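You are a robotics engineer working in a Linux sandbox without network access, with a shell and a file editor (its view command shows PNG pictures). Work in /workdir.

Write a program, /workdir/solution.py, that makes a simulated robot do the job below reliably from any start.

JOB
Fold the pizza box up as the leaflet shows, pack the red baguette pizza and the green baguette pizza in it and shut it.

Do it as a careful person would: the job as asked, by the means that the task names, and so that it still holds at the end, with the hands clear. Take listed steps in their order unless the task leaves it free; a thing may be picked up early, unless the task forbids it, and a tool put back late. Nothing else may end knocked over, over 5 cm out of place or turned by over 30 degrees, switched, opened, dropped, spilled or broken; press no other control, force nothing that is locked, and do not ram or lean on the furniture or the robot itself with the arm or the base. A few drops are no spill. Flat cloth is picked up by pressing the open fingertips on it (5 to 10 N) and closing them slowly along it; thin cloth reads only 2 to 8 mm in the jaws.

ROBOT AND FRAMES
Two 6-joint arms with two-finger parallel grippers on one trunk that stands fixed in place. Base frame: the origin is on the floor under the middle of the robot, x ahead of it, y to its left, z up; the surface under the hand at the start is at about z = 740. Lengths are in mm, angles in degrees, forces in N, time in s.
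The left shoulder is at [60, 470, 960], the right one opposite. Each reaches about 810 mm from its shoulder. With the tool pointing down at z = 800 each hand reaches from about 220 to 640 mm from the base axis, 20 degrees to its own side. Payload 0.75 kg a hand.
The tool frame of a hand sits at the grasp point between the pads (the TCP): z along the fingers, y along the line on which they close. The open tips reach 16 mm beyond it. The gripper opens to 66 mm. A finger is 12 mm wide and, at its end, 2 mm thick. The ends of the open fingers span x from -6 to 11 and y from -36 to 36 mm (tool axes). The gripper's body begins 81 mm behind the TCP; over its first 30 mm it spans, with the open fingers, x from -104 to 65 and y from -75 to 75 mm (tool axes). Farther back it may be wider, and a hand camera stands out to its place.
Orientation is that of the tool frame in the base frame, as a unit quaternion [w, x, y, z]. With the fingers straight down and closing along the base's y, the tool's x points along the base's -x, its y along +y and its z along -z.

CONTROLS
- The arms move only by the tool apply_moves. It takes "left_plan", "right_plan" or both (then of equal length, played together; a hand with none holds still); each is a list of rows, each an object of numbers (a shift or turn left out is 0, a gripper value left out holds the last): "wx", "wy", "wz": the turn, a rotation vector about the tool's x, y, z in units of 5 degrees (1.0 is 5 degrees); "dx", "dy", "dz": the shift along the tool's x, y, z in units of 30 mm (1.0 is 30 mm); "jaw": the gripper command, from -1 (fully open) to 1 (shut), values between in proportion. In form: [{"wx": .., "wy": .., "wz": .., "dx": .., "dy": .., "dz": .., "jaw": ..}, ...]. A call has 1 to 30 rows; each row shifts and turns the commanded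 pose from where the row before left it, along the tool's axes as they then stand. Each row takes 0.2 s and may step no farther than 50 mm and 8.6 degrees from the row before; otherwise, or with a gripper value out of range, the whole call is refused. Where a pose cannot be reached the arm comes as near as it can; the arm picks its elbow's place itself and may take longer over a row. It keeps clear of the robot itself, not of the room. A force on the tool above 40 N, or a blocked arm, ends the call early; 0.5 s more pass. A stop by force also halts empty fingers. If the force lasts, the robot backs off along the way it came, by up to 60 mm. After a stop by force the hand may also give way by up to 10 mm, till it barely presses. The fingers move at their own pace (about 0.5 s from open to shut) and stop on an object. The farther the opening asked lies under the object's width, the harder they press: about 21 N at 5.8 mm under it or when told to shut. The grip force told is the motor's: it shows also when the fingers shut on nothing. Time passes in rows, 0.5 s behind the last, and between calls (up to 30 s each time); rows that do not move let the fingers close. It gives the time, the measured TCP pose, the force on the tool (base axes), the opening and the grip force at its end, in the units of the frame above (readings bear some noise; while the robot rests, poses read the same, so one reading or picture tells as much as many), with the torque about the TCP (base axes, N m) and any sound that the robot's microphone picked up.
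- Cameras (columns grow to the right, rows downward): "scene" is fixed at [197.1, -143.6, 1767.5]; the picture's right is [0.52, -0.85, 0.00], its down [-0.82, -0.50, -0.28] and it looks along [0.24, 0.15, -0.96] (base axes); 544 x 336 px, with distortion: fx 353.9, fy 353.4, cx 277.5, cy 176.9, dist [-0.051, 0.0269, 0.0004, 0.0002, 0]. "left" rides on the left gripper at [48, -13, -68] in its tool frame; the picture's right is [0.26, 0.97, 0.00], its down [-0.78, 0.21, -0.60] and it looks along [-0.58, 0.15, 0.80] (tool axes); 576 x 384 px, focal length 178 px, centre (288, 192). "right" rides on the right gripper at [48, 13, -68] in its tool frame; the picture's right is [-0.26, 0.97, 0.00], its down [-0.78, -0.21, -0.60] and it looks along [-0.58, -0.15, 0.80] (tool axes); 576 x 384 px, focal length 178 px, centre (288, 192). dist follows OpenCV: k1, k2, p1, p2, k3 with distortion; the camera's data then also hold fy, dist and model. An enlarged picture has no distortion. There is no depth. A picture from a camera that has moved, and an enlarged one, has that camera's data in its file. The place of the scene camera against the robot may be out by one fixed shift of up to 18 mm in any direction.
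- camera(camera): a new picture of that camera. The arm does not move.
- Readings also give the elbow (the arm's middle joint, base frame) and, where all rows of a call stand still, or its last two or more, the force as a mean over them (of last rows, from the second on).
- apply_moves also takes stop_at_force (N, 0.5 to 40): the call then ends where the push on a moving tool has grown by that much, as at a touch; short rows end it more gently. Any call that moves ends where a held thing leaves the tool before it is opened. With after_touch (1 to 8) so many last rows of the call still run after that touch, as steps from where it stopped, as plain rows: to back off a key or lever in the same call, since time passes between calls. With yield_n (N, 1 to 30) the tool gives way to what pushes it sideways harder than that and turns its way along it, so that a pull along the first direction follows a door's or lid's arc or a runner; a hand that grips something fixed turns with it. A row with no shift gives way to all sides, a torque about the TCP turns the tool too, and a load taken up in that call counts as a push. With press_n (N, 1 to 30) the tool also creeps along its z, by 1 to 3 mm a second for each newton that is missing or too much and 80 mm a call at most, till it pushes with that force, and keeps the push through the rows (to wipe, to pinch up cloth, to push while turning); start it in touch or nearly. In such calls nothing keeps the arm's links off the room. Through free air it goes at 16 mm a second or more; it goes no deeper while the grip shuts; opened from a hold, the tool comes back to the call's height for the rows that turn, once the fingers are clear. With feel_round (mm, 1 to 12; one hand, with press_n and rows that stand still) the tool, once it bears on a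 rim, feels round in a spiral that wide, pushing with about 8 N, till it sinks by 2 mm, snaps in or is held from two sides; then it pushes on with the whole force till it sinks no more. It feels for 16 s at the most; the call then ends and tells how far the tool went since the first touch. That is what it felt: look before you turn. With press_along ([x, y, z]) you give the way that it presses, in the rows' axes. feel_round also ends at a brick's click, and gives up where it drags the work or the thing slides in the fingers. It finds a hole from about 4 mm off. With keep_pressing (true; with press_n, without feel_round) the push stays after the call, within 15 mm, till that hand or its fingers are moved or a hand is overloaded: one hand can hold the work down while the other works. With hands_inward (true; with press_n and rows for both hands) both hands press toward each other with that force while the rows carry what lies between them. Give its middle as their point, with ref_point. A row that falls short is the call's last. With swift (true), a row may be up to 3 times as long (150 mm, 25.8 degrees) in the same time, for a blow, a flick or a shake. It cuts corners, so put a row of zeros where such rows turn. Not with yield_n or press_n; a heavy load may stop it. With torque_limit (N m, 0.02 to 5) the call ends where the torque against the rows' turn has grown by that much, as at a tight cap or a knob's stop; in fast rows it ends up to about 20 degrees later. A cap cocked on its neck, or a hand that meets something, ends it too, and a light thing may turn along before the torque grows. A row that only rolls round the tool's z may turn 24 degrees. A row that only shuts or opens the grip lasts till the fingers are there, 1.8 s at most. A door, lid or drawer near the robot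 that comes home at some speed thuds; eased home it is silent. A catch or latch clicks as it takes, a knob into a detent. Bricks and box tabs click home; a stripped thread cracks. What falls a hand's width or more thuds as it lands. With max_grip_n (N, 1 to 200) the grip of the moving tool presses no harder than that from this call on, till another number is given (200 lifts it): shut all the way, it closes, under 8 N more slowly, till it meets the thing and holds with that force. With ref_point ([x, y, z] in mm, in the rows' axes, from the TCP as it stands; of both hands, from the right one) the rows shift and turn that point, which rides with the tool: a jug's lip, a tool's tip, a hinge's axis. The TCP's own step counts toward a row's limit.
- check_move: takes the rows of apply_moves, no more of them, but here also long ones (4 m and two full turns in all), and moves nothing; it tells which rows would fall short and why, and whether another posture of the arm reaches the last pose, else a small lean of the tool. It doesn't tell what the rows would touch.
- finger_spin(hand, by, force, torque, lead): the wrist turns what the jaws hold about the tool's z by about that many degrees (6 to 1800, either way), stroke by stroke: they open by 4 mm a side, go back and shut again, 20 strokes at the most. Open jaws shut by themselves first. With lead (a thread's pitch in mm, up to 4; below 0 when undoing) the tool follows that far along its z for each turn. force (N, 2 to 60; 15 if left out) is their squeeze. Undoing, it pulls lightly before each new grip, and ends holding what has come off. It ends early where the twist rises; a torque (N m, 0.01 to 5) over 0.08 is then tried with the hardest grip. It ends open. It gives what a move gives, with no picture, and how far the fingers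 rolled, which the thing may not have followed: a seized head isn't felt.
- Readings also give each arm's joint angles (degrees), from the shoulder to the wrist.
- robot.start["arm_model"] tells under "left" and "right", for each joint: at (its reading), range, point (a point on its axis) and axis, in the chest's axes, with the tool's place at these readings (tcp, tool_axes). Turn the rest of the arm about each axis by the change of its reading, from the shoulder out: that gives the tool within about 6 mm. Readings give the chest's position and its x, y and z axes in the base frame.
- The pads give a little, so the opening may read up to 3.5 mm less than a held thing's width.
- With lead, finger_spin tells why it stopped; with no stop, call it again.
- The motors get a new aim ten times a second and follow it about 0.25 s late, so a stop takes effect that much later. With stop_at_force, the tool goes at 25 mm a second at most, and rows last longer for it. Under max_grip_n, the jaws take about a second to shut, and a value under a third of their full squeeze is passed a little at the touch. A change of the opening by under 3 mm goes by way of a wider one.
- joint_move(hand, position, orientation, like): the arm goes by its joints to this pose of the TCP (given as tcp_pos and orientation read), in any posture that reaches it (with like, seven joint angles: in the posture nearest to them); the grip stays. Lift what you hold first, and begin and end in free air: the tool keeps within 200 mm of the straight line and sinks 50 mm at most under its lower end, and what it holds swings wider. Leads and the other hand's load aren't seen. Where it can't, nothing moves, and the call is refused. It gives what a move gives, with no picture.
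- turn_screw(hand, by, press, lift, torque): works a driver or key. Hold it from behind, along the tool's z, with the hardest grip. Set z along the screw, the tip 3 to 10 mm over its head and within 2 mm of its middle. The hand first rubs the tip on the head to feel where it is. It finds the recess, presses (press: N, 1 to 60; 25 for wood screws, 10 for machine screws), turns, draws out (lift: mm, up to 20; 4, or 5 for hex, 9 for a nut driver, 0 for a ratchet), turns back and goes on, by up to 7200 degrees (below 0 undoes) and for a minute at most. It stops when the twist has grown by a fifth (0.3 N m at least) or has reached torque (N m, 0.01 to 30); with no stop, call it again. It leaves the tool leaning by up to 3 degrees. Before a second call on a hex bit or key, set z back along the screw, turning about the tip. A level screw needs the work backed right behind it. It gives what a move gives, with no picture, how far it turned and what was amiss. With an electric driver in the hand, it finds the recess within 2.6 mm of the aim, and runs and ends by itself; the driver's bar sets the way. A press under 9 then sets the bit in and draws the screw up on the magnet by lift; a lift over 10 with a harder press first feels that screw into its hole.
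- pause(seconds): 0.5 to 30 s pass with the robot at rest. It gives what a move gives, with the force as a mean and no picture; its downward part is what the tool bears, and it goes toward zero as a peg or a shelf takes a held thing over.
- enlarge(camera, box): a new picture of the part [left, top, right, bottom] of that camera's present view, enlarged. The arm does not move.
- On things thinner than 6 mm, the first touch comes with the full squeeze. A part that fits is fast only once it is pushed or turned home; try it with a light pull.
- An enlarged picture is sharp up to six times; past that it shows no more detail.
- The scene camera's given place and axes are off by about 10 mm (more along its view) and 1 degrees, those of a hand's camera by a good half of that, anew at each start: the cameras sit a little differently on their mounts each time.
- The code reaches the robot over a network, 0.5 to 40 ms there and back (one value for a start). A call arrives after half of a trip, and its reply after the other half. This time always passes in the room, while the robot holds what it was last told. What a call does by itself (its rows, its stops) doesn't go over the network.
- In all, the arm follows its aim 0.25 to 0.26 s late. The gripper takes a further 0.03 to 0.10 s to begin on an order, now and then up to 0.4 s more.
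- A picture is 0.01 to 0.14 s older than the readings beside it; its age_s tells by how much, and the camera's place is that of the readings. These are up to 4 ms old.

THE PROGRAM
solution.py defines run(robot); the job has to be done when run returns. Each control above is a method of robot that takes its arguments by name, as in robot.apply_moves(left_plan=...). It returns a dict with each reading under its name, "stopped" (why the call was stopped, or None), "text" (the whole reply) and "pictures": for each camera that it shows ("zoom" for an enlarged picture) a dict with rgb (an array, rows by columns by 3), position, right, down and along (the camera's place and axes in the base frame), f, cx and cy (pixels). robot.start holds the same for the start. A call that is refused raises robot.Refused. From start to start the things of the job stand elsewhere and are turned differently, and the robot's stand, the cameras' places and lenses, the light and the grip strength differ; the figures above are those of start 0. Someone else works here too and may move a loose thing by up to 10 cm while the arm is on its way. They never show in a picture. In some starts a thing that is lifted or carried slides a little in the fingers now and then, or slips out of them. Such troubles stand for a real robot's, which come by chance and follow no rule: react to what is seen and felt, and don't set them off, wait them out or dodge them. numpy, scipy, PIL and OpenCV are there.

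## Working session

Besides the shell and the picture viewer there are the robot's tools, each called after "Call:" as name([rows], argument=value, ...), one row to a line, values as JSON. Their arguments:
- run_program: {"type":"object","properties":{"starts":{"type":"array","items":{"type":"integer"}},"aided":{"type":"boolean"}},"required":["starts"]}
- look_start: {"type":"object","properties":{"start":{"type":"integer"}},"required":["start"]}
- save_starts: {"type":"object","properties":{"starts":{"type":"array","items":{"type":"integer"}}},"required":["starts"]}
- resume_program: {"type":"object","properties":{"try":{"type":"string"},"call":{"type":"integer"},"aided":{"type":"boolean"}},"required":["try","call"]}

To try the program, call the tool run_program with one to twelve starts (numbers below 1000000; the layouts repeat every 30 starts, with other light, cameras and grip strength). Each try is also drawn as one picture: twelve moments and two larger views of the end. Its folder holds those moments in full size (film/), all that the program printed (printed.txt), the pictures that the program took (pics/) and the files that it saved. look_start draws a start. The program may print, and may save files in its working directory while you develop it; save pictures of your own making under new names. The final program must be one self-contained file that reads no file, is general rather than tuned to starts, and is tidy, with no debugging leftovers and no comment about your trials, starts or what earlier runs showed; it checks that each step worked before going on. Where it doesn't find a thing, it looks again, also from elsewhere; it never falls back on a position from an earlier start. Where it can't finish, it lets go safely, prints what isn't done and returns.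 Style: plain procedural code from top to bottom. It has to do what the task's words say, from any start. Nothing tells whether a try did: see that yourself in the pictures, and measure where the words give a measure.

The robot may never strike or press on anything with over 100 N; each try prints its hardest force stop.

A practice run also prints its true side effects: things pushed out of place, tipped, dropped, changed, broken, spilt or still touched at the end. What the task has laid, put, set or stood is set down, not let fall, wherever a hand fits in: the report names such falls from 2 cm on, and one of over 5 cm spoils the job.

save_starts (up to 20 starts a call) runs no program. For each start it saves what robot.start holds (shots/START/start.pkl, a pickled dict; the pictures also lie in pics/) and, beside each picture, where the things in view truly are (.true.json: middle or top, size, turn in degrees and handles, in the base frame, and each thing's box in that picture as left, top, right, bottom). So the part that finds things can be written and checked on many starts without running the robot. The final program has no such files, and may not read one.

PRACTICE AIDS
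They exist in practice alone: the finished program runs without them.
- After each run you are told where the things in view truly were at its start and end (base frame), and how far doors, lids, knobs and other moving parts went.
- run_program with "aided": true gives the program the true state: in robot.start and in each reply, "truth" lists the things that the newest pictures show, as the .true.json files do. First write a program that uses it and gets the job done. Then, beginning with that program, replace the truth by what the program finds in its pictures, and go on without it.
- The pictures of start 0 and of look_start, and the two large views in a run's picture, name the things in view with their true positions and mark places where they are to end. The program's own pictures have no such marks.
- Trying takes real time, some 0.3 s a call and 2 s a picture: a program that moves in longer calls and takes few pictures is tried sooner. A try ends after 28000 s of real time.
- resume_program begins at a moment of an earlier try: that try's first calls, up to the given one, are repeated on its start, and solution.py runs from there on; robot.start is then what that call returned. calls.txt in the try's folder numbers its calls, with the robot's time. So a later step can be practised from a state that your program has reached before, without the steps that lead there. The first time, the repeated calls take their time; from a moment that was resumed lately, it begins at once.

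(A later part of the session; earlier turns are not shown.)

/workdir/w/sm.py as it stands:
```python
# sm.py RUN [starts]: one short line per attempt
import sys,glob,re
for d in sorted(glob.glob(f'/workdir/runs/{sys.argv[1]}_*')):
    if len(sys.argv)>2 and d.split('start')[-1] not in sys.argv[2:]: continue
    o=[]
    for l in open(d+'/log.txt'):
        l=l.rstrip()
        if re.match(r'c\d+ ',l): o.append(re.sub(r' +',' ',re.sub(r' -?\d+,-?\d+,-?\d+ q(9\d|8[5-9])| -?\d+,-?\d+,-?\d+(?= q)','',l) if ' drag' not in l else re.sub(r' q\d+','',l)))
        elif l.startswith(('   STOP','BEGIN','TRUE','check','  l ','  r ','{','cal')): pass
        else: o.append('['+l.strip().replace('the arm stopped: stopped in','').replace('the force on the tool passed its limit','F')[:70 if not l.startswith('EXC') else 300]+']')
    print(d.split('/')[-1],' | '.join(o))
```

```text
truly, parts that move: pizza box inner wall turns from 90 (shut) to 0 (open) degrees: -0 at the start, -0.1 to 109.5 on the way, 88.3 at the end; pizza box left side turns from 90 (shut) to 0 (open) degrees: 0 at the start, 0 to 152.4 on the way, 89.2 at the end; pizza box wall top turns from 90 (shut) to 0 (open) degrees: -0 at the start, -0.1 to 97.8 on the way, 90.9 at the end; pizza box front wall turns from 90 (shut) to 0 (open) degrees: -0 at the start, -0.2 to 90.9 on the way, 89.5 at the end; pizza box back wall turns from 90 (shut) to 0 (open) degrees: -0 at the start, -0.9 to 90.7 on the way, 41.4 at the end; pizza box right side turns from 90 (shut) to 0 (open) degrees: 0 at the start, 0 to 148.7 on the way, 89.2 at the end; pizza box left front ear turns from 90 (shut) to 0 (open) degrees: -0 at the start, -43.9 to 152.8 on the way, 89.6 at the end; pizza box left back ear turns from 90 (shut)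 to 0 (open) degrees: 0 at the start, -44.3 to 155.7 on the way, 91.4 at the end
EXC Trouble('the lid does not stay shut') [('shut_box', 1967), ('until', 1111)]
END 2061s cpu 229 sim 1655.4 calls 849

start 3: the program ran to its end; ended at 959 s after 465 calls; force stops 1, the hardest at 40 N; side effects: none; picture: runs/087_start3/film.png
truly, at the start (base frame, mm): pizza box middle [385.0, 139.0, 741.0], turned 23.0 degrees; red baguette pizza middle [452.0, -130.0, 761.0], turned 92.0 degrees; pizza box inside top [385.0, 140.0, 743.0], turned 23.0 degrees; green baguette pizza middle [451.0, -198.0, 761.0], turned 87.0 degrees; pizza box left side middle [277.0, 92.0, 741.0], turned to 0.0 degrees (shut 90.0, open 0.0); pizza box back wall middle [336.0, 252.0, 741.0], turned to -0.0 degrees (shut 90.0, open 0.0); pizza box left back ear middle [228.0, 204.0, 741.0], turned to 0.0 degrees (shut 90.0, open 0.0); pizza box front wall middle [434.0, 26.0, 741.0], turned to -0.0 degrees (shut 90.0, open 0.0); pizza box left front ear middle [326.0, -20.0, 741.0], turned to -0.0 degrees (shut 90.0, open 0.0); pizza box right side middle [494.0, 186.0, 741.0], turned to 0.0 degrees (shut 90.0, open 0.0); pizza box wall top middle [446.0, -2.0, 741.0], turned to -0.0 degrees (shut 90.0, open 0.0); pizza box right back ear middle [445.0, 298.0, 741.0], turned to 0.0 degrees (shut 90.0, open 0.0); serving board middle [451.0, -164.0, 746.0], turned 89.0 degrees; pizza box inner wall middle [458.0, -29.0, 741.0], turned to -0.0 degrees (shut 90.0, open 0.0); pizza box right front ear middle [542.0, 73.0, 741.0], turned to -0.0 degrees (shut 90.0, open 0.0); pizza box lid middle [289.0, 360.0, 741.0], turned to 0.0 degrees (shut 90.0, open 0.0)
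truly, at the end (base frame, mm): pizza box middle [383.0, 138.0, 742.0], turned -11.0 degrees; red baguette pizza middle [450.0, -135.0, 761.0], turned 93.0 degrees; pizza box inside top [384.0, 140.0, 743.0], turned -11.0 degrees; green baguette pizza middle [451.0, -203.0, 761.0], turned 88.0 degrees; brown pot lid middle [391.0, 652.0, 747.0], turned 90.0 degrees; pizza box left lid wing middle [326.0, 399.0, 742.0], turned to 0.2 degrees (shut 90.0, open 0.0); pizza box lid flap middle [453.0, 486.0, 742.0], turned to 0.0 degrees (shut 90.0, open 0.0); brown pot lid middle [391.0, 740.0, 747.0], turned 90.0 degrees; pizza box lid middle [431.0, 374.0, 741.0], turned to 0.1 degrees (shut 90.0, open 0.0); blue pot lid middle [486.0, 652.0, 747.0], turned 90.0 degrees; pizza box wall top middle [365.0, 46.0, 795.0], turned to 85.2 degrees (shut 90.0, open 0.0); pizza box right front ear middle [426.0, 34.0, 768.0], turned to 89.6 degrees (shut 90.0, open 0.0); pizza box right side middle [473.0, 120.0, 768.0], turned to 90.0 degrees (shut 90.0, open 0.0); pizza box left back ear middle [341.0, 241.0, 768.0], turned to 90.3 degrees (shut 90.0, open 0.0); pizza box inner wall middle [366.0, 50.0, 769.0], turned to 94.0 degrees (shut 90.0, open 0.0); pizza box front wall middle [364.0, 43.0, 768.0], turned to 89.5 degrees (shut 90.0, open 0.0)
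truly, parts that move: pizza box left side turns from 90 (shut) to 0 (open) degrees: 0 at the start, 0 to 147.3 on the way, 89.6 at the end; pizza box back wall turns from 90 (shut) to 0 (open) degrees: -0 at the start, -1.3 to 0.7 on the way, -0.2 at the end; pizza box left back ear turns from 90 (shut) to 0 (open) degrees: 0 at the start, -26.7 to 155 on the way, 90.3 at the end; pizza box front wall turns from 90 (shut) to 0 (open) degrees: -0 at the start, -0.6 to 90.5 on the way, 89.5 at the end; pizza box left front ear turns from 90 (shut) to 0 (open) degrees: -0 at the start, -26.3 to 153.4 on the way, 89.6 at the end; pizza box right side turns from 90 (shut) to 0 (open) degrees: 0 at the start, 0 to 152.3 on the way, 90 at the end; pizza box wall top turns from 90 (shut) to 0 (open) degrees: -0 at the start, -0.1 to 97.3 on the way, 85.2 at the end; pizza box right back ear turns from 90 (shut) to 0 (open) degrees: 0 at the start, -42.7 to 161 on the way, 93.9 at the end
EXC Trouble('the arm stopped: it fell short') [('fold_front', 1931), ('perform', 1895), ('attempt', 2069), ('attempt', 1889), ('look', 918), ('park', 565), ('travel', 558), ('go', 256)]
END 1162s cpu 126 sim 959.3 calls 465

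start 4: the program ran to its end; ended at 571 s after 303 calls; force stops 0; side effects: none; picture: runs/087_start4/film.png
truly, at the start (base frame, mm): pizza box middle [350.0, 154.0, 741.0], turned 17.0 degrees; red baguette pizza middle [501.0, -138.0, 761.0], turned 115.0 degrees; pizza box inside top [349.0, 155.0, 743.0], turned 17.0 degrees; green baguette pizza middle [527.0, -201.0, 761.0], turned 110.0 degrees; pizza box inner wall middle [404.0, -21.0, 741.0], turned to -0.0 degrees (shut 90.0, open 0.0); pizza box left front ear middle [273.0, 2.0, 741.0], turned to -0.0 degrees (shut 90.0, open 0.0); pizza box wall top middle [395.0, 7.0, 741.0], turned to -0.0 degrees (shut 90.0, open 0.0); pizza box back wall middle [314.0, 272.0, 741.0], turned to -0.0 degrees (shut 90.0, open 0.0); pizza box front wall middle [386.0, 36.0, 741.0], turned to -0.0 degrees (shut 90.0, open 0.0); pizza box right side middle [463.0, 188.0, 741.0], turned to 0.0 degrees (shut 90.0, open 0.0); pizza box right back ear middle [427.0, 305.0, 741.0], turned to 0.0 degrees (shut 90.0, open 0.0); serving board middle [514.0, -169.0, 746.0], turned 112.0 degrees; pizza box left side middle [237.0, 119.0, 741.0], turned to 0.0 degrees (shut 90.0, open 0.0); pizza box left back ear middle [201.0, 236.0, 741.0], turned to 0.0 degrees (shut 90.0, open 0.0); pizza box right front ear middle [499.0, 71.0, 741.0], turned to -0.0 degrees (shut 90.0, open 0.0); pizza box lid middle [279.0, 384.0, 741.0], turned to -0.0 degrees (shut 90.0, open 0.0)
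truly, at the end (base frame, mm): pizza box middle [356.0, 99.0, 742.0], turned 4.0 degrees; red baguette pizza middle [505.0, -143.0, 761.0], turned 115.0 degrees; pizza box inside top [356.0, 101.0, 743.0], turned 4.0 degrees; green baguette pizza middle [530.0, -206.0, 761.0], turned 110.0 degrees; red napkin middle [336.0, -402.0, 757.0], its own corners [[353.0, -472.0, 741.0], [434.0, -377.0, 764.0], [373.0, -279.0, 741.0], [257.0, -412.0, 741.0]], 34% lying open; pizza box lid flap middle [335.0, 453.0, 741.0], turned to 0.0 degrees (shut 90.0, open 0.0); brown pot lid middle [391.0, 652.0, 747.0], turned 90.0 degrees; pizza box left lid wing middle [234.0, 337.0, 742.0], turned to 0.3 degrees (shut 90.0, open 0.0); pizza box lid middle [342.0, 340.0, 742.0], turned to -0.1 degrees (shut 90.0, open 0.0); brown pot lid middle [391.0, 740.0, 747.0], turned 90.0 degrees; blue pot lid middle [486.0, 652.0, 747.0], turned 90.0 degrees; pizza box right lid wing middle [449.0, 350.0, 742.0], turned to 0.7 degrees (shut 90.0, open 0.0); red pot lid middle [486.0, 740.0, 747.0], turned 90.0 degrees; yellow dish cloth middle [564.0, -403.0, 754.0], its own corners [[664.0, -404.0, 751.0], [613.0, -365.0, 741.0], [461.0, -377.0, 741.0], [583.0, -517.0, 742.0]], 37% lying open; pizza box left back ear middle [251.0, 216.0, 767.0], turned to 0.0 degrees (shut 90.0, open 0.0); pizza box back wall middle [349.0, 222.0, 742.0], turned to 0.0 degrees (shut 90.0, open 0.0)
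truly, parts that move: pizza box inner wall turns from 90 (shut) to 0 (open) degrees: -0 at the start, -0.1 to 0.1 on the way, 0.1 at the end; pizza box left front ear turns from 90 (shut) to 0 (open) degrees: -0 at the start, -0 to 0.4 on the way, -0 at the end; pizza box wall top turns from 90 (shut) to 0 (open) degrees: -0 at the start, -0.1 to 0.2 on the way, 0.2 at the end; pizza box back wall turns from 90 (shut) to 0 (open) degrees: -0 at the start, -0.5 to 0.4 on the way, 0 at the end; pizza box front wall turns from 90 (shut) to 0 (open) degrees: -0 at the start, -0.1 to 0.7 on the way, -0 at the end; pizza box right side turns from 90 (shut) to 0 (open) degrees: 0 at the start, 0 to 136.4 on the way, 80.6 at the end; pizza box right back ear turns from 90 (shut) to 0 (open) degrees: 0 at the start, -2.1 to 0.3 on the way, -1.3 at the end; pizza box left side turns from 90 (shut) to 0 (open) degrees: 0 at the start, 0 to 131 on the way, 75.8 at the end
EXC Trouble('the far side does not stand upright') [('fold_sides', 1912), ('until', 1111)]
END 642s cpu 55 sim 570.0 calls 303

start 5: the program ran to its end; ended at 1880 s after 992 calls; force stops 3, the hardest at 40 N; side effects: none; picture: runs/087_start5/film.png
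truly, at the start (base frame, mm): pizza box middle [336.0, -21.0, 741.0], turned -2.0 degrees; red baguette pizza middle [342.0, -296.0, 761.0], turned 105.0 degrees; pizza box inside top [336.0, -19.0, 743.0], turned -2.0 degrees; green baguette pizza middle [356.0, -362.0, 761.0], turned 100.0 degrees; pizza box left side middle [218.0, -17.0, 741.0], turned to 0.0 degrees (shut 90.0, open 0.0); serving board middle [349.0, -329.0, 746.0], turned 102.0 degrees; pizza box back wall middle [341.0, 102.0, 741.0], turned to -0.0 degrees (shut 90.0, open 0.0); pizza box left back ear middle [223.0, 106.0, 741.0], turned to 0.0 degrees (shut 90.0, open 0.0); red napkin middle [336.0, -552.0, 757.0], its own corners [[353.0, -622.0, 741.0], [434.0, -527.0, 764.0], [373.0, -429.0, 741.0], [257.0, -562.0, 741.0]], 34% lying open; pizza box front wall middle [332.0, -144.0, 741.0], turned to -0.0 degrees (shut 90.0, open 0.0); pizza box left front ear middle [214.0, -139.0, 741.0], turned to -0.0 degrees (shut 90.0, open 0.0); pizza box right side middle [454.0, -26.0, 741.0], turned to 0.0 degrees (shut 90.0, open 0.0); pizza box wall top middle [330.0, -174.0, 741.0], turned to -0.0 degrees (shut 90.0, open 0.0); yellow dish cloth middle [564.0, -553.0, 754.0], its own corners [[664.0, -554.0, 751.0], [613.0, -515.0, 741.0], [461.0, -527.0, 741.0], [583.0, -667.0, 742.0]], 37% lying open; pizza box right back ear middle [459.0, 97.0, 741.0], turned to 0.0 degrees (shut 90.0, open 0.0); pizza box inner wall middle [329.0, -203.0, 741.0], turned to -0.0 degrees (shut 90.0, open 0.0)
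truly, at the end (base frame, mm): pizza box middle [406.0, 52.0, 741.0], turned -1.0 degrees; red baguette pizza middle [437.0, 72.0, 752.0], turned -2.0 degrees; pizza box inside top [406.0, 54.0, 743.0], turned -1.0 degrees; green baguette pizza middle [376.0, 74.0, 752.0], turned -3.0 degrees; brown pot lid middle [391.0, 502.0, 747.0], turned 90.0 degrees; serving board middle [349.0, -329.0, 746.0], turned 102.0 degrees; brown pot lid middle [391.0, 590.0, 747.0], turned 90.0 degrees; pizza box lid flap middle [412.0, 275.0, 950.0], turned to 61.6 degrees (shut 90.0, open 0.0); red napkin middle [336.0, -552.0, 757.0], its own corners [[353.0, -622.0, 741.0], [434.0, -527.0, 764.0], [373.0, -429.0, 741.0], [257.0, -562.0, 741.0]], 34% lying open; blue pot lid middle [486.0, 502.0, 747.0], turned 90.0 degrees; red pot lid middle [486.0, 590.0, 747.0], turned 90.0 degrees; pizza box left lid wing middle [322.0, 224.0, 867.0], turned to 86.2 degrees (shut 90.0, open 0.0); pizza box lid middle [411.0, 238.0, 853.0], turned to 18.3 degrees (shut 90.0, open 0.0); yoghurt maker middle [379.0, 780.0, 761.0], turned -90.0 degrees; timer knob middle [576.0, 580.0, 749.0], turned -20.0 degrees; pizza box right lid wing middle [503.0, 220.0, 867.0], turned to 75.5 degrees (shut 90.0, open 0.0)
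truly, parts that move: pizza box left side turns from 90 (shut) to 0 (open) degrees: 0 at the start, 0 to 147.2 on the way, 89.5 at the end; pizza box back wall turns from 90 (shut) to 0 (open) degrees: -0 at the start, -0.9 to 90.6 on the way, 39.7 at the end; pizza box left back ear turns from 90 (shut) to 0 (open) degrees: 0 at the start, -26.3 to 152.8 on the way, 89.6 at the end; pizza box front wall turns from 90 (shut) to 0 (open) degrees: -0 at the start, -0.2 to 91.1 on the way, 89.5 at the end; pizza box left front ear turns from 90 (shut) to 0 (open) degrees: -0 at the start, -25.9 to 150 on the way, 89.6 at the end; pizza box right side turns from 90 (shut) to 0 (open) degrees: 0 at the start, 0 to 145.9 on the way, 89.1 at the end; pizza box wall top turns from 90 (shut) to 0 (open) degrees: -0 at the start, -0.2 to 97.9 on the way, 88.6 at the end; pizza box right back ear turns from 90 (shut) to 0 (open) degrees: 0 at the start, -22.4 to 158.5 on the way, 90.7 at the end
EXC Trouble('the lid does not stay shut') [('shut_box', 1967), ('until', 1111)]
END 2243s cpu 178 sim 1879.3 calls 992

start 6: the program ran to its end; ended at 2003 s after 963 calls; force stops 2, the hardest at 40 N; side effects: pizza board was pushed out of place; picture: runs/087_start6/film.png
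truly, at the start (base frame, mm): pizza box middle [484.0, 218.0, 741.0], turned -5.0 degrees; red baguette pizza middle [408.0, -109.0, 761.0], turned 5.0 degrees; pizza box inside top [484.0, 219.0, 743.0], turned -5.0 degrees; green baguette pizza middle [340.0, -110.0, 761.0], turned 0.0 degrees; pizza box left side middle [367.0, 228.0, 741.0], turned to 0.0 degrees (shut 90.0, open 0.0); serving board middle [374.0, -109.0, 746.0], turned 2.0 degrees; pizza box left front ear middle [356.0, 106.0, 741.0], turned to -0.0 degrees (shut 90.0, open 0.0); pizza box front wall middle [473.0, 95.0, 741.0], turned to -0.0 degrees (shut 90.0, open 0.0); pizza box wall top middle [471.0, 65.0, 741.0], turned to -0.0 degrees (shut 90.0, open 0.0); pizza box inner wall middle [468.0, 36.0, 741.0], turned to -0.0 degrees (shut 90.0, open 0.0); pizza box left back ear middle [377.0, 350.0, 741.0], turned to 0.0 degrees (shut 90.0, open 0.0); pizza box back wall middle [495.0, 341.0, 741.0], turned to -0.0 degrees (shut 90.0, open 0.0); pizza box right side middle [602.0, 207.0, 741.0], turned to 0.0 degrees (shut 90.0, open 0.0); pizza box right front ear middle [591.0, 85.0, 741.0], turned to -0.0 degrees (shut 90.0, open 0.0); red napkin middle [386.0, -352.0, 757.0], its own corners [[403.0, -422.0, 741.0], [484.0, -327.0, 764.0], [423.0, -229.0, 741.0], [307.0, -362.0, 741.0]], 34% lying open; pizza box right back ear middle [613.0, 329.0, 741.0], turned to 0.0 degrees (shut 90.0, open 0.0)
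truly, at the end (base frame, mm): pizza box middle [426.0, 52.0, 741.0], turned 10.0 degrees; red baguette pizza middle [433.0, 22.0, 752.0], turned 100.0 degrees; pizza box inside top [426.0, 54.0, 743.0], turned 10.0 degrees; green baguette pizza middle [254.0, -193.0, 761.0], turned 27.0 degrees; red napkin middle [385.0, -358.0, 757.0], its own corners [[402.0, -423.0, 741.0], [484.0, -328.0, 765.0], [415.0, -242.0, 741.0], [308.0, -362.0, 741.0]], 32% lying open; brown pot lid middle [441.0, 702.0, 747.0], turned 90.0 degrees; serving board middle [283.0, -178.0, 746.0], turned 29.0 degrees; pizza box lid flap middle [382.0, 308.0, 926.0], turned to 61.4 degrees (shut 90.0, open 0.0); blue pot lid middle [536.0, 702.0, 747.0], turned 90.0 degrees; pizza box lid middle [392.0, 251.0, 840.0], turned to 7.7 degrees (shut 90.0, open 0.0); pizza box left lid wing middle [306.0, 224.0, 857.0], turned to 84.8 degrees (shut 90.0, open 0.0); yellow dish cloth middle [614.0, -353.0, 754.0], its own corners [[714.0, -354.0, 751.0], [663.0, -315.0, 741.0], [511.0, -327.0, 741.0], [633.0, -467.0, 742.0]], 37% lying open; pizza box left front ear middle [381.0, -51.0, 768.0], turned to 89.6 degrees (shut 90.0, open 0.0); pizza box wall top middle [442.0, -40.0, 794.0], turned to 92.2 degrees (shut 90.0, open 0.0); pizza box right lid wing middle [482.0, 254.0, 857.0], turned to 84.3 degrees (shut 90.0, open 0.0)
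truly, parts that move: pizza box left side turns from 90 (shut) to 0 (open) degrees: 0 at the start, 0 to 150.1 on the way, 89.5 at the end; pizza box left front ear turns from 90 (shut) to 0 (open) degrees: -0 at the start, -34.6 to 153.5 on the way, 89.6 at the end; pizza box front wall turns from 90 (shut) to 0 (open) degrees: -0 at the start, -0.2 to 90.5 on the way, 89.5 at the end; pizza box wall top turns from 90 (shut) to 0 (open) degrees: -0 at the start, -0.1 to 97.6 on the way, 92.2 at the end; pizza box inner wall turns from 90 (shut) to 0 (open) degrees: -0 at the start, -0.1 to 109.7 on the way, 87.1 at the end; pizza box left back ear turns from 90 (shut) to 0 (open) degrees: 0 at the start, -35.1 to 149.7 on the way, 87.8 at the end; pizza box back wall turns from 90 (shut) to 0 (open) degrees: -0 at the start, -0.9 to 90.5 on the way, 38.1 at the end; pizza box right side turns from 90 (shut) to 0 (open) degrees: 0 at the start, 0 to 150.8 on the way, 89.4 at the end
EXC Trouble('the pizzas do not lie in the box') [('pack_pizzas', 1961), ('until', 1111)]
END 2447s cpu 353 sim 1998.0 calls 963

start 8: the program ran to its end; ended at 1726 s after 912 calls; force stops 0; side effects: none; picture: runs/087_start8/film.png
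truly, at the start (base frame, mm): pizza box middle [409.0, 123.0, 741.0], turned -4.0 degrees; red baguette pizza middle [485.0, -225.0, 761.0], turned 1.0 degrees; pizza box inside top [409.0, 125.0, 743.0], turned -4.0 degrees; green baguette pizza middle [417.0, -222.0, 761.0], turned -4.0 degrees; serving board middle [451.0, -223.0, 746.0], turned -2.0 degrees; pizza box left side middle [291.0, 132.0, 741.0], turned to 0.0 degrees (shut 90.0, open 0.0); pizza box inner wall middle [396.0, -59.0, 741.0], turned to -0.0 degrees (shut 90.0, open 0.0); pizza box left front ear middle [282.0, 9.0, 741.0], turned to -0.0 degrees (shut 90.0, open 0.0); pizza box left back ear middle [300.0, 254.0, 741.0], turned to 0.0 degrees (shut 90.0, open 0.0); pizza box wall top middle [398.0, -30.0, 741.0], turned to -0.0 degrees (shut 90.0, open 0.0); pizza box front wall middle [400.0, 0.0, 741.0], turned to -0.0 degrees (shut 90.0, open 0.0); red napkin middle [386.0, -452.0, 757.0], its own corners [[403.0, -522.0, 741.0], [484.0, -427.0, 764.0], [423.0, -329.0, 741.0], [307.0, -462.0, 741.0]], 34% lying open; pizza box back wall middle [418.0, 246.0, 741.0], turned to -0.0 degrees (shut 90.0, open 0.0); pizza box right front ear middle [518.0, -7.0, 741.0], turned to -0.0 degrees (shut 90.0, open 0.0); pizza box left lid wing middle [319.0, 375.0, 741.0], turned to 0.0 degrees (shut 90.0, open 0.0); pizza box right side middle [527.0, 115.0, 741.0], turned to 0.0 degrees (shut 90.0, open 0.0)
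truly, at the end (base frame, mm): pizza box middle [390.0, 103.0, 741.0], turned 0.0 degrees; red baguette pizza middle [423.0, 113.0, 752.0], turned -1.0 degrees; pizza box inside top [390.0, 105.0, 743.0], turned 0.0 degrees; green baguette pizza middle [417.0, -222.0, 761.0], turned -4.0 degrees; pizza box lid flap middle [392.0, 363.0, 926.0], turned to 60.8 degrees (shut 90.0, open 0.0); pizza box left lid wing middle [302.0, 294.0, 857.0], turned to 83.5 degrees (shut 90.0, open 0.0); pizza box lid middle [392.0, 306.0, 840.0], turned to 7.5 degrees (shut 90.0, open 0.0); red napkin middle [386.0, -452.0, 757.0], its own corners [[403.0, -522.0, 741.0], [484.0, -427.0, 764.0], [423.0, -329.0, 741.0], [307.0, -462.0, 741.0]], 34% lying open; pizza box right lid wing middle [482.0, 293.0, 857.0], turned to 81.8 degrees (shut 90.0, open 0.0); brown pot lid middle [441.0, 602.0, 747.0], turned 90.0 degrees; serving board middle [451.0, -223.0, 746.0], turned -2.0 degrees; pizza box left back ear middle [329.0, 197.0, 768.0], turned to 89.8 degrees (shut 90.0, open 0.0); pizza box back wall middle [391.0, 221.0, 758.0], turned to 38.2 degrees (shut 90.0, open 0.0); brown pot lid middle [441.0, 690.0, 747.0], turned 90.0 degrees; blue pot lid middle [536.0, 602.0, 747.0], turned 90.0 degrees; pizza box right back ear middle [453.0, 195.0, 768.0], turned to 92.1 degrees (shut 90.0, open 0.0)
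truly, parts that move: pizza box left side turns from 90 (shut) to 0 (open) degrees: 0 at the start, 0 to 147.6 on the way, 89.6 at the end; pizza box inner wall turns from 90 (shut) to 0 (open) degrees: -0 at the start, -0.1 to 109.8 on the way, 86.2 at the end; pizza box left front ear turns from 90 (shut) to 0 (open) degrees: -0 at the start, -27.3 to 150.4 on the way, 89.6 at the end; pizza box left back ear turns from 90 (shut) to 0 (open) degrees: 0 at the start, -27.7 to 154 on the way, 89.8 at the end; pizza box wall top turns from 90 (shut) to 0 (open) degrees: -0 at the start, -0.8 to 98.3 on the way, 93 at the end; pizza box front wall turns from 90 (shut) to 0 (open) degrees: -0 at the start, -0.4 to 90.6 on the way, 89.5 at the end; pizza box back wall turns from 90 (shut) to 0 (open) degrees: -0 at the start, -1 to 90.5 on the way, 38.2 at the end; pizza box right front ear turns from 90 (shut) to 0 (open) degrees: -0 at the start, -27.8 to 136.1 on the way, 89.6 at the end
EXC Trouble('the pizzas do not lie in the box') [('pack_pizzas', 1961), ('until', 1111)]
END 2220s cpu 262 sim 1720.5 calls 912

start 9: the program ran to its end; ended at 963 s after 470 calls; force stops 0; side effects: none; picture: runs/087_start9/film.png
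truly, at the start (base frame, mm): pizza box middle [494.0, 224.0, 741.0], turned 12.0 degrees; red baguette pizza middle [402.0, -88.0, 761.0], turned 88.0 degrees; pizza box inside top [494.0, 226.0, 743.0], turned 12.0 degrees; green baguette pizza middle [396.0, -155.0, 761.0], turned 83.0 degrees; serving board middle [399.0, -121.0, 746.0], turned 85.0 degrees; pizza box left front ear middle [404.0, 80.0, 741.0], turned to -0.0 degrees (shut 90.0, open 0.0); pizza box inner wall middle [532.0, 46.0, 741.0], turned to -0.0 degrees (shut 90.0, open 0.0); pizza box left back ear middle [353.0, 319.0, 741.0], turned to 0.0 degrees (shut 90.0, open 0.0); pizza box wall top middle [526.0, 74.0, 741.0], turned to -0.0 degrees (shut 90.0, open 0.0); pizza box back wall middle [468.0, 345.0, 741.0], turned to -0.0 degrees (shut 90.0, open 0.0); pizza box left side middle [378.0, 199.0, 741.0], turned to 0.0 degrees (shut 90.0, open 0.0); pizza box front wall middle [520.0, 104.0, 741.0], turned to -0.0 degrees (shut 90.0, open 0.0); red napkin middle [386.0, -352.0, 757.0], its own corners [[403.0, -422.0, 741.0], [484.0, -327.0, 764.0], [423.0, -229.0, 741.0], [307.0, -362.0, 741.0]], 34% lying open; pizza box left lid wing middle [337.0, 441.0, 741.0], turned to 0.0 degrees (shut 90.0, open 0.0); pizza box lid middle [443.0, 460.0, 741.0], turned to 0.0 degrees (shut 90.0, open 0.0); pizza box right back ear middle [584.0, 369.0, 741.0], turned to 0.0 degrees (shut 90.0, open 0.0)
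truly, at the end (base frame, mm): pizza box middle [401.0, 95.0, 741.0], turned 2.0 degrees; red baguette pizza middle [402.0, -88.0, 761.0], turned 88.0 degrees; pizza box inside top [401.0, 96.0, 743.0], turned 2.0 degrees; green baguette pizza middle [396.0, -155.0, 761.0], turned 83.0 degrees; red napkin middle [386.0, -352.0, 757.0], its own corners [[403.0, -422.0, 741.0], [484.0, -327.0, 764.0], [423.0, -229.0, 741.0], [307.0, -362.0, 741.0]], 34% lying open; pizza box right lid wing middle [499.0, 344.0, 742.0], turned to 0.3 degrees (shut 90.0, open 0.0); pizza box right back ear middle [460.0, 188.0, 768.0], turned to 95.3 degrees (shut 90.0, open 0.0); pizza box lid middle [391.0, 336.0, 742.0], turned to -0.0 degrees (shut 90.0, open 0.0); pizza box right side middle [493.0, 99.0, 768.0], turned to 90.0 degrees (shut 90.0, open 0.0); pizza box leaflet middle [798.0, 128.0, 873.0], turned -93.0 degrees; pizza box back wall middle [396.0, 218.0, 742.0], turned to 0.0 degrees (shut 90.0, open 0.0); serving board middle [399.0, -121.0, 746.0], turned 85.0 degrees; pizza box lid flap middle [386.0, 449.0, 742.0], turned to 0.0 degrees (shut 90.0, open 0.0); pizza box left back ear middle [334.0, 184.0, 769.0], turned to 93.1 degrees (shut 90.0, open 0.0); yellow dish cloth middle [614.0, -353.0, 754.0], its own corners [[714.0, -354.0, 751.0], [663.0, -315.0, 741.0], [511.0, -327.0, 741.0], [633.0, -467.0, 742.0]], 37% lying open; pizza box left lid wing middle [283.0, 335.0, 742.0], turned to 0.4 degrees (shut 90.0, open 0.0)
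truly, parts that move: pizza box left front ear turns from 90 (shut) to 0 (open) degrees: -0 at the start, -29 to 158.7 on the way, 89 at the end; pizza box inner wall turns from 90 (shut) to 0 (open) degrees: -0 at the start, -0.2 to 47.3 on the way, 22 at the end; pizza box left back ear turns from 90 (shut) to 0 (open) degrees: 0 at the start, -29.5 to 159.2 on the way, 93.1 at the end; pizza box wall top turns from 90 (shut) to 0 (open) degrees: -0 at the start, -0.1 to 98.3 on the way, 55.8 at the end; pizza box back wall turns from 90 (shut) to 0 (open) degrees: -0 at the start, -1.3 to 0.4 on the way, 0 at the end; pizza box left side turns from 90 (shut) to 0 (open) degrees: 0 at the start, 0 to 148.6 on the way, 88.4 at the end; pizza box front wall turns from 90 (shut) to 0 (open) degrees: -0 at the start, -0.2 to 90.7 on the way, 51.8 at the end; pizza box left lid wing turns from 90 (shut) to 0 (open) degrees: 0 at the start, 0 to 0.5 on the way, 0.4 at the end
EXC Trouble('the arm stopped: it fell short') [('fold_front', 1931), ('perform', 1895), ('attempt', 2069), ('attempt', 1886), ('look', 918), ('park', 565), ('travel', 558), ('go', 256)]
END 1126s cpu 118 sim 962.4 calls 470

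start 10: the program ran to its end; ended at 654 s after 337 calls; force stops 0; side effects: none; picture: runs/087_start10/film.png
truly, at the start (base frame, mm): pizza box middle [375.0, 142.0, 741.0], turned 12.0 degrees; red baguette pizza middle [425.0, -188.0, 761.0], turned -88.0 degrees; pizza box inside top [375.0, 144.0, 743.0], turned 12.0 degrees; green baguette pizza middle [427.0, -120.0, 761.0], turned -93.0 degrees; pizza box back wall middle [350.0, 263.0, 741.0], turned to -0.0 degrees (shut 90.0, open 0.0); pizza box right side middle [491.0, 166.0, 741.0], turned to 0.0 degrees (shut 90.0, open 0.0); pizza box left side middle [260.0, 118.0, 741.0], turned to 0.0 degrees (shut 90.0, open 0.0); pizza box right back ear middle [466.0, 286.0, 741.0], turned to 0.0 degrees (shut 90.0, open 0.0); pizza box front wall middle [400.0, 22.0, 741.0], turned to -0.0 degrees (shut 90.0, open 0.0); serving board middle [426.0, -154.0, 746.0], turned -91.0 degrees; pizza box left back ear middle [235.0, 238.0, 741.0], turned to 0.0 degrees (shut 90.0, open 0.0); pizza box wall top middle [406.0, -8.0, 741.0], turned to -0.0 degrees (shut 90.0, open 0.0); pizza box right front ear middle [516.0, 46.0, 741.0], turned to -0.0 degrees (shut 90.0, open 0.0); pizza box inner wall middle [412.0, -36.0, 741.0], turned to -0.0 degrees (shut 90.0, open 0.0); pizza box left front ear middle [285.0, -2.0, 741.0], turned to -0.0 degrees (shut 90.0, open 0.0); pizza box lid middle [326.0, 379.0, 741.0], turned to 0.0 degrees (shut 90.0, open 0.0)
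truly, at the end (base frame, mm): pizza box middle [356.0, 125.0, 742.0], turned 3.0 degrees; red baguette pizza middle [425.0, -190.0, 761.0], turned -88.0 degrees; pizza box inside top [356.0, 126.0, 743.0], turned 3.0 degrees; green baguette pizza middle [426.0, -122.0, 761.0], turned -93.0 degrees; red napkin middle [336.0, -402.0, 757.0], its own corners [[353.0, -472.0, 741.0], [434.0, -377.0, 764.0], [373.0, -279.0, 741.0], [257.0, -412.0, 741.0]], 34% lying open; pizza box lid flap middle [340.0, 479.0, 742.0], turned to 0.0 degrees (shut 90.0, open 0.0); pizza box lid middle [345.0, 366.0, 741.0], turned to 0.1 degrees (shut 90.0, open 0.0); pizza box left lid wing middle [237.0, 364.0, 742.0], turned to 0.2 degrees (shut 90.0, open 0.0); pizza box right lid wing middle [452.0, 374.0, 742.0], turned to 0.6 degrees (shut 90.0, open 0.0); brown pot lid middle [391.0, 652.0, 747.0], turned 90.0 degrees; pizza box left back ear middle [253.0, 243.0, 768.0], turned to -1.1 degrees (shut 90.0, open 0.0); pizza box right back ear middle [446.0, 251.0, 768.0], turned to -1.1 degrees (shut 90.0, open 0.0); pizza box back wall middle [350.0, 248.0, 742.0], turned to -0.1 degrees (shut 90.0, open 0.0); blue pot lid middle [486.0, 652.0, 747.0], turned 90.0 degrees; brown pot lid middle [391.0, 740.0, 747.0], turned 90.0 degrees; serving board middle [426.0, -156.0, 746.0], turned -90.0 degrees
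truly, parts that move: pizza box back wall turns from 90 (shut) to 0 (open) degrees: -0 at the start, -0.3 to 0.4 on the way, -0.1 at the end; pizza box right side turns from 90 (shut) to 0 (open) degrees: 0 at the start, 0 to 136.8 on the way, 80.7 at the end; pizza box left side turns from 90 (shut) to 0 (open) degrees: 0 at the start, 0 to 136.5 on the way, 79.4 at the end; pizza box right back ear turns from 90 (shut) to 0 (open) degrees: 0 at the start, -3.3 to 0.1 on the way, -1.1 at the end; pizza box front wall turns from 90 (shut) to 0 (open) degrees: -0 at the start, -0 to 0.4 on the way, 0 at the end; pizza box left back ear turns from 90 (shut) to 0 (open) degrees: 0 at the start, -3 to 0.2 on the way, -1.1 at the end; pizza box wall top turns from 90 (shut) to 0 (open) degrees: -0 at the start, -0 to 0.1 on the way, 0 at the end; pizza box right front ear turns from 90 (shut) to 0 (open) degrees: -0 at the start, -3.2 to 0.4 on the way, -0.9 at the end
EXC Trouble('the far side does not stand upright') [('fold_sides', 1912), ('until', 1111)]
END 740s cpu 56 sim 652.8 calls 337

start 21: the program ran to its end; ended at 260 s after 144 calls; force stops 1, the hardest at 40 N; side effects: none; picture: runs/087_start21/film.png
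truly, at the start (base frame, mm): pizza box middle [493.0, 181.0, 741.0], turned -18.0 degrees; red baguette pizza middle [501.0, -133.0, 761.0], turned 103.0 degrees; pizza box inside top [494.0, 183.0, 743.0], turned -18.0 degrees; green baguette pizza middle [513.0, -200.0, 761.0], turned 98.0 degrees; pizza box left side middle [381.0, 219.0, 741.0], turned to 0.0 degrees (shut 90.0, open 0.0); pizza box left front ear middle [343.0, 102.0, 741.0], turned to -0.0 degrees (shut 90.0, open 0.0); pizza box left back ear middle [420.0, 335.0, 741.0], turned to 0.0 degrees (shut 90.0, open 0.0); pizza box front wall middle [455.0, 64.0, 741.0], turned to -0.0 degrees (shut 90.0, open 0.0); pizza box wall top middle [445.0, 36.0, 741.0], turned to -0.0 degrees (shut 90.0, open 0.0); pizza box back wall middle [532.0, 298.0, 741.0], turned to -0.0 degrees (shut 90.0, open 0.0); pizza box inner wall middle [436.0, 8.0, 741.0], turned to -0.0 degrees (shut 90.0, open 0.0); pizza box right side middle [606.0, 144.0, 741.0], turned to 0.0 degrees (shut 90.0, open 0.0); pizza box left lid wing middle [468.0, 448.0, 741.0], turned to 0.0 degrees (shut 90.0, open 0.0); pizza box right front ear middle [567.0, 28.0, 741.0], turned to -0.0 degrees (shut 90.0, open 0.0); pizza box right back ear middle [644.0, 260.0, 741.0], turned to 0.0 degrees (shut 90.0, open 0.0); pizza box lid middle [570.0, 410.0, 741.0], turned to 0.0 degrees (shut 90.0, open 0.0)
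truly, at the end (base frame, mm): pizza box middle [517.0, 173.0, 741.0], turned -18.0 degrees; red baguette pizza middle [501.0, -133.0, 761.0], turned 103.0 degrees; pizza box inside top [517.0, 175.0, 743.0], turned -18.0 degrees; green baguette pizza middle [513.0, -200.0, 761.0], turned 98.0 degrees; red napkin middle [336.0, -402.0, 757.0], its own corners [[353.0, -472.0, 741.0], [434.0, -377.0, 764.0], [373.0, -278.0, 741.0], [258.0, -412.0, 741.0]], 34% lying open; pizza box left back ear middle [447.0, 324.0, 758.0], turned to 0.0 degrees (shut 90.0, open 0.0); pizza box left lid wing middle [488.0, 439.0, 742.0], turned to 0.1 degrees (shut 90.0, open 0.0); pizza box left side middle [410.0, 207.0, 759.0], turned to 39.7 degrees (shut 90.0, open 0.0); brown pot lid middle [391.0, 652.0, 747.0], turned 90.0 degrees; pizza box back wall middle [554.0, 291.0, 742.0], turned to 0.0 degrees (shut 90.0, open 0.0); yellow dish cloth middle [565.0, -403.0, 754.0], its own corners [[664.0, -404.0, 751.0], [613.0, -365.0, 741.0], [461.0, -377.0, 741.0], [584.0, -516.0, 742.0]], 37% lying open; pizza box left front ear middle [373.0, 91.0, 758.0], turned to -0.1 degrees (shut 90.0, open 0.0); pizza box lid middle [590.0, 403.0, 742.0], turned to -0.0 degrees (shut 90.0, open 0.0); blue pot lid middle [486.0, 652.0, 747.0], turned 90.0 degrees; brown pot lid middle [391.0, 740.0, 747.0], turned 90.0 degrees
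truly, parts that move: pizza box left side turns from 90 (shut) to 0 (open) degrees: 0 at the start, 0 to 81.8 on the way, 39.7 at the end; pizza box left front ear turns from 90 (shut) to 0 (open) degrees: -0 at the start, -0.1 to -0 on the way, -0.1 at the end; pizza box left back ear turns from 90 (shut) to 0 (open) degrees: 0 at the start, 0 to 0 on the way, 0 at the end; pizza box front wall turns from 90 (shut) to 0 (open) degrees: -0 at the start, -0 to 0.5 on the way, 0.1 at the end; pizza box wall top turns from 90 (shut) to 0 (open) degrees: -0 at the start, -0.1 to -0 on the way, -0 at the end; pizza box back wall turns from 90 (shut) to 0 (open) degrees: -0 at the start, -0 to 0.2 on the way, 0 at the end; pizza box inner wall turns from 90 (shut) to 0 (open) degrees: -0 at the start, -0.1 to -0 on the way, -0.1 at the end; pizza box right side turns from 90 (shut) to 0 (open) degrees: 0 at the start, 0 to 1.1 on the way, 1 at the end
EXC Trouble('the near side does not stay folded') [('fold_sides', 1910), ('crease', 1901), ('until', 1111)]
END 288s cpu 30 sim 253.9 calls 144

start 22: the program ran to its end; ended at 1731 s after 906 calls; force stops 0; side effects: none; picture: runs/087_start22/film.png
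truly, at the start (base frame, mm): pizza box middle [382.0, 96.0, 741.0], turned 2.0 degrees; red baguette pizza middle [612.0, -184.0, 761.0], turned -52.0 degrees; pizza box inside top [382.0, 98.0, 743.0], turned 2.0 degrees; green baguette pizza middle [573.0, -129.0, 761.0], turned -57.0 degrees; pizza box left back ear middle [260.0, 215.0, 741.0], turned to 0.0 degrees (shut 90.0, open 0.0); pizza box left side middle [264.0, 92.0, 741.0], turned to -0.0 degrees (shut 90.0, open 0.0); pizza box back wall middle [378.0, 219.0, 741.0], turned to -0.0 degrees (shut 90.0, open 0.0); pizza box left lid wing middle [267.0, 337.0, 741.0], turned to 0.0 degrees (shut 90.0, open 0.0); pizza box lid middle [375.0, 337.0, 741.0], turned to 0.0 degrees (shut 90.0, open 0.0); pizza box right back ear middle [496.0, 222.0, 741.0], turned to 0.0 degrees (shut 90.0, open 0.0); pizza box right side middle [500.0, 99.0, 741.0], turned to 0.0 degrees (shut 90.0, open 0.0); pizza box left front ear middle [267.0, -30.0, 741.0], turned to -0.0 degrees (shut 90.0, open 0.0); pizza box front wall middle [385.0, -27.0, 741.0], turned to -0.0 degrees (shut 90.0, open 0.0); pizza box wall top middle [386.0, -57.0, 741.0], turned to -0.0 degrees (shut 90.0, open 0.0); pizza box right lid wing middle [483.0, 344.0, 741.0], turned to 0.0 degrees (shut 90.0, open 0.0); pizza box inner wall middle [387.0, -87.0, 741.0], turned to -0.0 degrees (shut 90.0, open 0.0)
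truly, at the end (base frame, mm): pizza box middle [421.0, -27.0, 741.0], turned 5.0 degrees; red baguette pizza middle [459.0, -15.0, 752.0], turned 9.0 degrees; pizza box inside top [421.0, -26.0, 743.0], turned 5.0 degrees; green baguette pizza middle [392.0, -18.0, 752.0], turned 5.0 degrees; red napkin middle [386.0, -402.0, 757.0], its own corners [[403.0, -472.0, 741.0], [484.0, -377.0, 764.0], [423.0, -279.0, 741.0], [307.0, -412.0, 741.0]], 34% lying open; brown pot lid middle [441.0, 652.0, 747.0], turned 90.0 degrees; brown pot lid middle [441.0, 740.0, 747.0], turned 90.0 degrees; pizza box left front ear middle [367.0, -126.0, 769.0], turned to 89.6 degrees (shut 90.0, open 0.0); blue pot lid middle [536.0, 652.0, 747.0], turned 90.0 degrees; pizza box wall top middle [429.0, -120.0, 795.0], turned to 87.0 degrees (shut 90.0, open 0.0); pizza box lid flap middle [403.0, 186.0, 954.0], turned to 62.7 degrees (shut 90.0, open 0.0); pizza box front wall middle [430.0, -124.0, 768.0], turned to 89.5 degrees (shut 90.0, open 0.0); pizza box inner wall middle [429.0, -117.0, 769.0], turned to 92.2 degrees (shut 90.0, open 0.0); red pot lid middle [536.0, 740.0, 747.0], turned 90.0 degrees; yellow dish cloth middle [614.0, -403.0, 754.0], its own corners [[714.0, -404.0, 751.0], [663.0, -365.0, 741.0], [511.0, -377.0, 741.0], [633.0, -517.0, 742.0]], 37% lying open; pizza box left lid wing middle [315.0, 130.0, 869.0], turned to 75.1 degrees (shut 90.0, open 0.0)
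truly, parts that move: pizza box left back ear turns from 90 (shut) to 0 (open) degrees: 0 at the start, -26.8 to 153.4 on the way, 90 at the end; pizza box left side turns from 90 (shut) to 0 (open) degrees: -0 at the start, -0 to 147.5 on the way, 89 at the end; pizza box back wall turns from 90 (shut) to 0 (open) degrees: -0 at the start, -0.6 to 90.7 on the way, 41.7 at the end; pizza box left lid wing turns from 90 (shut) to 0 (open) degrees: 0 at the start, 0 to 137.2 on the way, 75.1 at the end; pizza box lid turns from 90 (shut) to 0 (open) degrees: 0 at the start, -1.5 to 40.1 on the way, 18.7 at the end; pizza box right back ear turns from 90 (shut) to 0 (open) degrees: 0 at the start, -31 to 160 on the way, 94 at the end; pizza box right side turns from 90 (shut) to 0 (open) degrees: 0 at the start, 0 to 149.1 on the way, 89 at the end; pizza box left front ear turns from 90 (shut) to 0 (open) degrees: -0 at the start, -26.4 to 148.4 on the way, 89.6 at the end
EXC Trouble('the lid does not stay shut') [('shut_box', 1967), ('until', 1111)]
END 2181s cpu 234 sim 1729.2 calls 906
```

```bash
cd /workdir; python3 w/sm.py 087 0 4 10 21 1 3 9; cat w/op.sh w/opl.sh
```

```text
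087_start0 [the far side slipped from the fingers] | c50 lift fs l8 | [the far side slid under the fingers] | c65 lift fs l8 | c79 lift fs l9 fs=9 | c97 lift fs l11 fs=35 | c114 bend fs l11 fs=79 | c131 drag l11 416,100,-10 | [ row 4 (left hand): F at 40 N (the readings are from after the stop); ] | c142 lift ns l12 | [the near side slid under the fingers] | [ row 2 (left hand): F at 40 N (the readings are from after the stop); ] | c159 lift ns l12 | [the near side slid under the fingers] | c173 lift ns l12 | [the near side slid under the fingers] | c188 lift ns l12 | [the near side slid under the fingers] | c203 lift ns l11 | [the near side slid under the fingers] | c219 lift ns l9 | [the near side slid under the fingers] | c234 lift ns l7 | c248 lift ns l4 ns=9 | [no hand can get at the near side] | c264 lift ns | [no hand can get at the near side] | c266 lift ns | [no hand can get at the near side] | c268 lift ns | [no hand can get at the near side] | c270 lift ns | [EXC Trouble('the near side does not stay folded') [('fold_sides', 1910), ('crease', 1901), ('until', 1111)]] | [[620, 92, 742] 2.0 ns=10? fs=76? ffe=4?] | [END 769s cpu 173 sim 490.2 calls 273]
087_start1 [the far side slipped from the fingers] | c50 lift fs l8 | c64 lift fs l7 fs=19 | c80 lift fs l6 | c96 lift fs l7 fs=34 | c112 bend fs l9 fs=80 | c132 lift ns l12 ns=10 | c151 lift ns l12 ns=33 | c168 bend ns l12 ns=78 | c185 overfold fs l10 ffe=-13 fbe=-13 | c208 overfold ns l12 nfe=-17 nbe=-19 !nbe:-12/-19 | c230 ear fbe l10 fs=75 fbe=94 !nbe:-12/-19 | c252 ear nbe l10 ns=73 nbe=97 | c274 ear ffe r11 ffe=89 | c297 drag l12 401,113,1 fs=89 | c308 ear nfe r10 nfe=94 | c330 lift I r7 I=6 | c346 drag l12 389,118,1 | c357 front r10 F=50 | c382 bend fs l12 | c392 bend ns l12 ns=88 | [TEXT heard: click, click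] | c403 wall r5 F=90 T=76 I=100 nfe=90 | c452 lift fw l10 T=90 I=90 fw=7 | c468 lift fw l10 fw=36 | [the fingers did not shut on the far wing] | c485 bend fw l10 T=2 | [the far wing slid under the fingers] | c501 lift fw l9 | [the far wing slid under the fingers] | c514 lift fw l9 | [the far wing slid under the fingers] | c527 lift fw l8 | [the far wing slid under the fingers] | c540 lift fw l8 | [the far wing slid under the fingers] | c553 lift fw l8 | [the far wing slid under the fingers] | c566 lift fw l9 !fw:41/36 | [the far wing slid under the fingers] | c579 lift fw l9 q84 !fw:41/36 | [the far wing slid under the fingers] | c592 lift fw l10 !fw:43/36 | [the far wing slid under the fingers] | c605 lift fw l8 !fw:43/36 | [EXC Trouble('the far wing does not stay folded') [('fold_lid', 1938), ('crease', 1901), ('until', 1111)]] | [[408, 93, 741] 22.0 ns=90? fs=90? nfe=90? ffe=90? nbe=96? fbe=94? F=90] | [END 1485s cpu 137 sim 1205.7 calls 620]
087_start10 [the far side slipped from the fingers] | c134 lift fs l12 | c149 lift fs l12 fs=20 | c167 lift fs l12 fs=30 | c184 bend fs l12 fs=81 | c199 drag l12 401,142,0 | [the near side slipped from the fingers] | c210 lift ns l12 ns=4 | c227 lift ns l12 ns=13 | c246 lift ns l12 ns=36 | c263 bend ns l12 ns=80 | [the left hand is caught] | c283 overfold fs l12 | [the left hand is caught] | c301 overfold fs l12 | [the left hand is caught] | c318 overfold fs l12 | [EXC Trouble('the far side does not stand upright') [('fold_sides', 1912), ('until', 1111)]] | [[356, 125, 742] 3.0 ns=79? fs=81?] | [END 740s cpu 56 sim 652.8 calls 337]
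087_start21 c48 lift ns l12 ns=9 | [ row 4 (left hand): F at 40 N (the readings are from after the stop); ] | c65 lift ns l9 | c80 lift ns l9 ns=31 | [no hand can get at the near side] | c97 bend ns | [the near side slid under the fingers] | c98 lift ns l8 !ns:38/31 | [the near side slid under the fingers] | c111 lift ns l8 !ns:38/31 | [the near side slid under the fingers] | c124 lift ns l8 ns=39 | [no hand can get at the near side] | c137 bend ns | [no hand can get at the near side] | c138 bend ns | [no hand can get at the near side] | c139 bend ns | [no hand can get at the near side] | c140 bend ns | [no hand can get at the near side] | c141 bend ns | [EXC Trouble('the near side does not stay folded') [('fold_sides', 1910), ('crease', 1901), ('until', 1111)]] | [[517, 173, 741] -18.0 ns=40] | [END 288s cpu 30 sim 253.9 calls 144]
087_start3 [the far side slipped from the fingers] | c51 lift fs l12 | c66 lift fs l12 q84 fs=13 | [ row 5 (left hand): F at 40 N (the readings are from after the stop); ] | c84 lift fs l12 | c100 lift fs l12 q84 fs=35 | c117 bend fs l12 q84 fs=79 | c138 lift ns l12 q82 ns=8 | c157 lift ns l12 q81 ns=32 | c175 bend ns l12 q80 ns=78 | c193 overfold fs l12 q81 fs=84 ffe=-18 fbe=-19 | c216 overfold ns l12 q81 nfe=-11 nbe=-11 | c239 ear fbe l10 q80 fs=76 fbe=95 | c262 drag l12 402,127,0 fs=90 | c273 ear nbe l10 ns=71 nbe=92 | c295 ear ffe r7 fs=83 ffe=77 | c317 ear nfe r11 ns=75 nfe=90 | c340 drag l12 371,130,-10 | c351 lift I l9 I=6 | c368 front r11 F=49 | c391 bend fs l12 fs=89 ffe=85 | c401 bend ns l12 ns=88 | [TEXT heard: click, click] | [TEXT right hand out of reach, approached as far as the arm can: row 20] | c412 wall r6 F=90 T=80 I=100 ffe=90 !T:85/80 I:94/100 pose [-2.4 1.3 1. ] | [EXC Trouble('the arm stopped: it fell short') [('fold_front',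 1931), ('perform', 1895), ('attempt', 2069), ('attempt', 1889), ('look', 918), ('park', 565), ('travel', 558), ('go', 256)]] | [[383, 138, 742] -11.0 ns=90? fs=90 nfe=90? ffe=90 nbe=90 fbe=94? F=90 ] | [END 1162s cpu 126 sim 959.3 calls 465]
087_start4 c49 lift fs l12 q83 fs=12 | c66 lift fs l12 q78 nw=7 fs=35 !nw:-0/7 | c83 bend fs l12 q77 fs=80 !nw:-0/7 | c104 drag l12 387,99,0 !nw:0/7 | [the near side slipped from the fingers] | c115 lift ns l12 !nw:0/7 | [the near side slipped from the fingers] | c131 lift ns l12 !nw:0/7 | [the near side slipped from the fingers] | c146 lift ns l8 !nw:0/7 | c163 drag l12 386,101,1 !nw:0/7 | [the near side slipped from the fingers] | c174 lift ns l12 !nw:0/7 | c191 lift ns l6 ns=10 !nw:0/7 | c211 lift ns l12 ns=32 !nw:0/7 | c228 bend ns l11 ns=77 !nw:0/7 | [the left hand is caught] | c245 overfold fs l12 !nw:0/7 | [the left hand is caught] | c264 overfold fs l12 !nw:0/7 | [the left hand is caught] | c282 overfold fs l12 !nw:0/7 | [EXC Trouble('the far side does not stand upright') [('fold_sides', 1912), ('until', 1111)]] | [[356, 99, 742] 4.0 ns=76? fs=81?] | [END 642s cpu 55 sim 570.0 calls 303]
087_start9 c50 lift fs l8 fs=9 | c66 lift fs l8 fs=30 | c83 lift fs l9 fs=52 | c101 drag l12 391,178,-10 | c112 bend fs l10 fs=80 | c127 drag l12 419,175,-9 | c138 lift ns l12 ns=11 | c155 lift ns l12 ns=34 | c173 bend ns l12 ns=79 | c193 overfold fs l9 fs=86 ffe=-24 fbe=-24 | c216 overfold ns l12 ns=83 nfe=-12 nbe=-12 | c239 ear fbe l7 fs=79 fbe=96 | c265 ear nbe l7 ns=75 nbe=94 | c290 drag l12 403,177,-8 fs=91 | c301 ear ffe r7 fs=85 ffe=80 | c324 ear nfe r10 nfe=93 | c347 lift I l9 I=6 | c365 drag l12 431,172,21 | c376 front r7 F=50 | c400 drag l12 401,97,1 | c411 bend fs l12 fs=90 | c421 bend ns l12 q83 ns=88 ffe=87 | [it found no way there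; nothing moved] | [TEXT left hand out of reach, approached as far as the arm can: row 18 ] | c431 wall r7 q83 T=38 I=12 | [EXC Trouble('the arm stopped: it fell short') [('fold_front', 1931), ('perform', 1895), ('attempt', 2069), ('attempt', 1886), ('look', 918), ('park', 565), ('travel', 558), ('go', 256)]] | [[401, 95, 741] 2.0 ns=88? fs=90 nfe=89? ffe=87? nbe=93 fbe=95 F=52? T=] | [END 1126s cpu 118 sim 962.4 calls 470]
#!/bin/bash
# op.sh RUN START CALL... : log of those attempts
r=$1; s=$2; shift; shift
for c in "$@"; do awk -v c=$c '$1=="BEGIN"&&$2==c{p=1} p&&!/^check/{print} $1=="c"c{p=0}' /workdir/runs/${r}_start$s/log.txt | cut -c1-${W:-120} | sed 's/^ *//'; done
#!/bin/bash
# compact: opl.sh RUN START CALL...
/workdir/w/op.sh "$@" | grep -v -e '^TRUE' -e '^c[0-9]' -e '^the' -e '^STOP' | sed "${KEEP:-s/ e [-0-9,]*//}" | awk '/^BEGIN/{printf "\n%s %s %s: ",$2,$3,$4; next} {$1=""; printf "%s;",$0}' | cut -c1-${C:-520}
```

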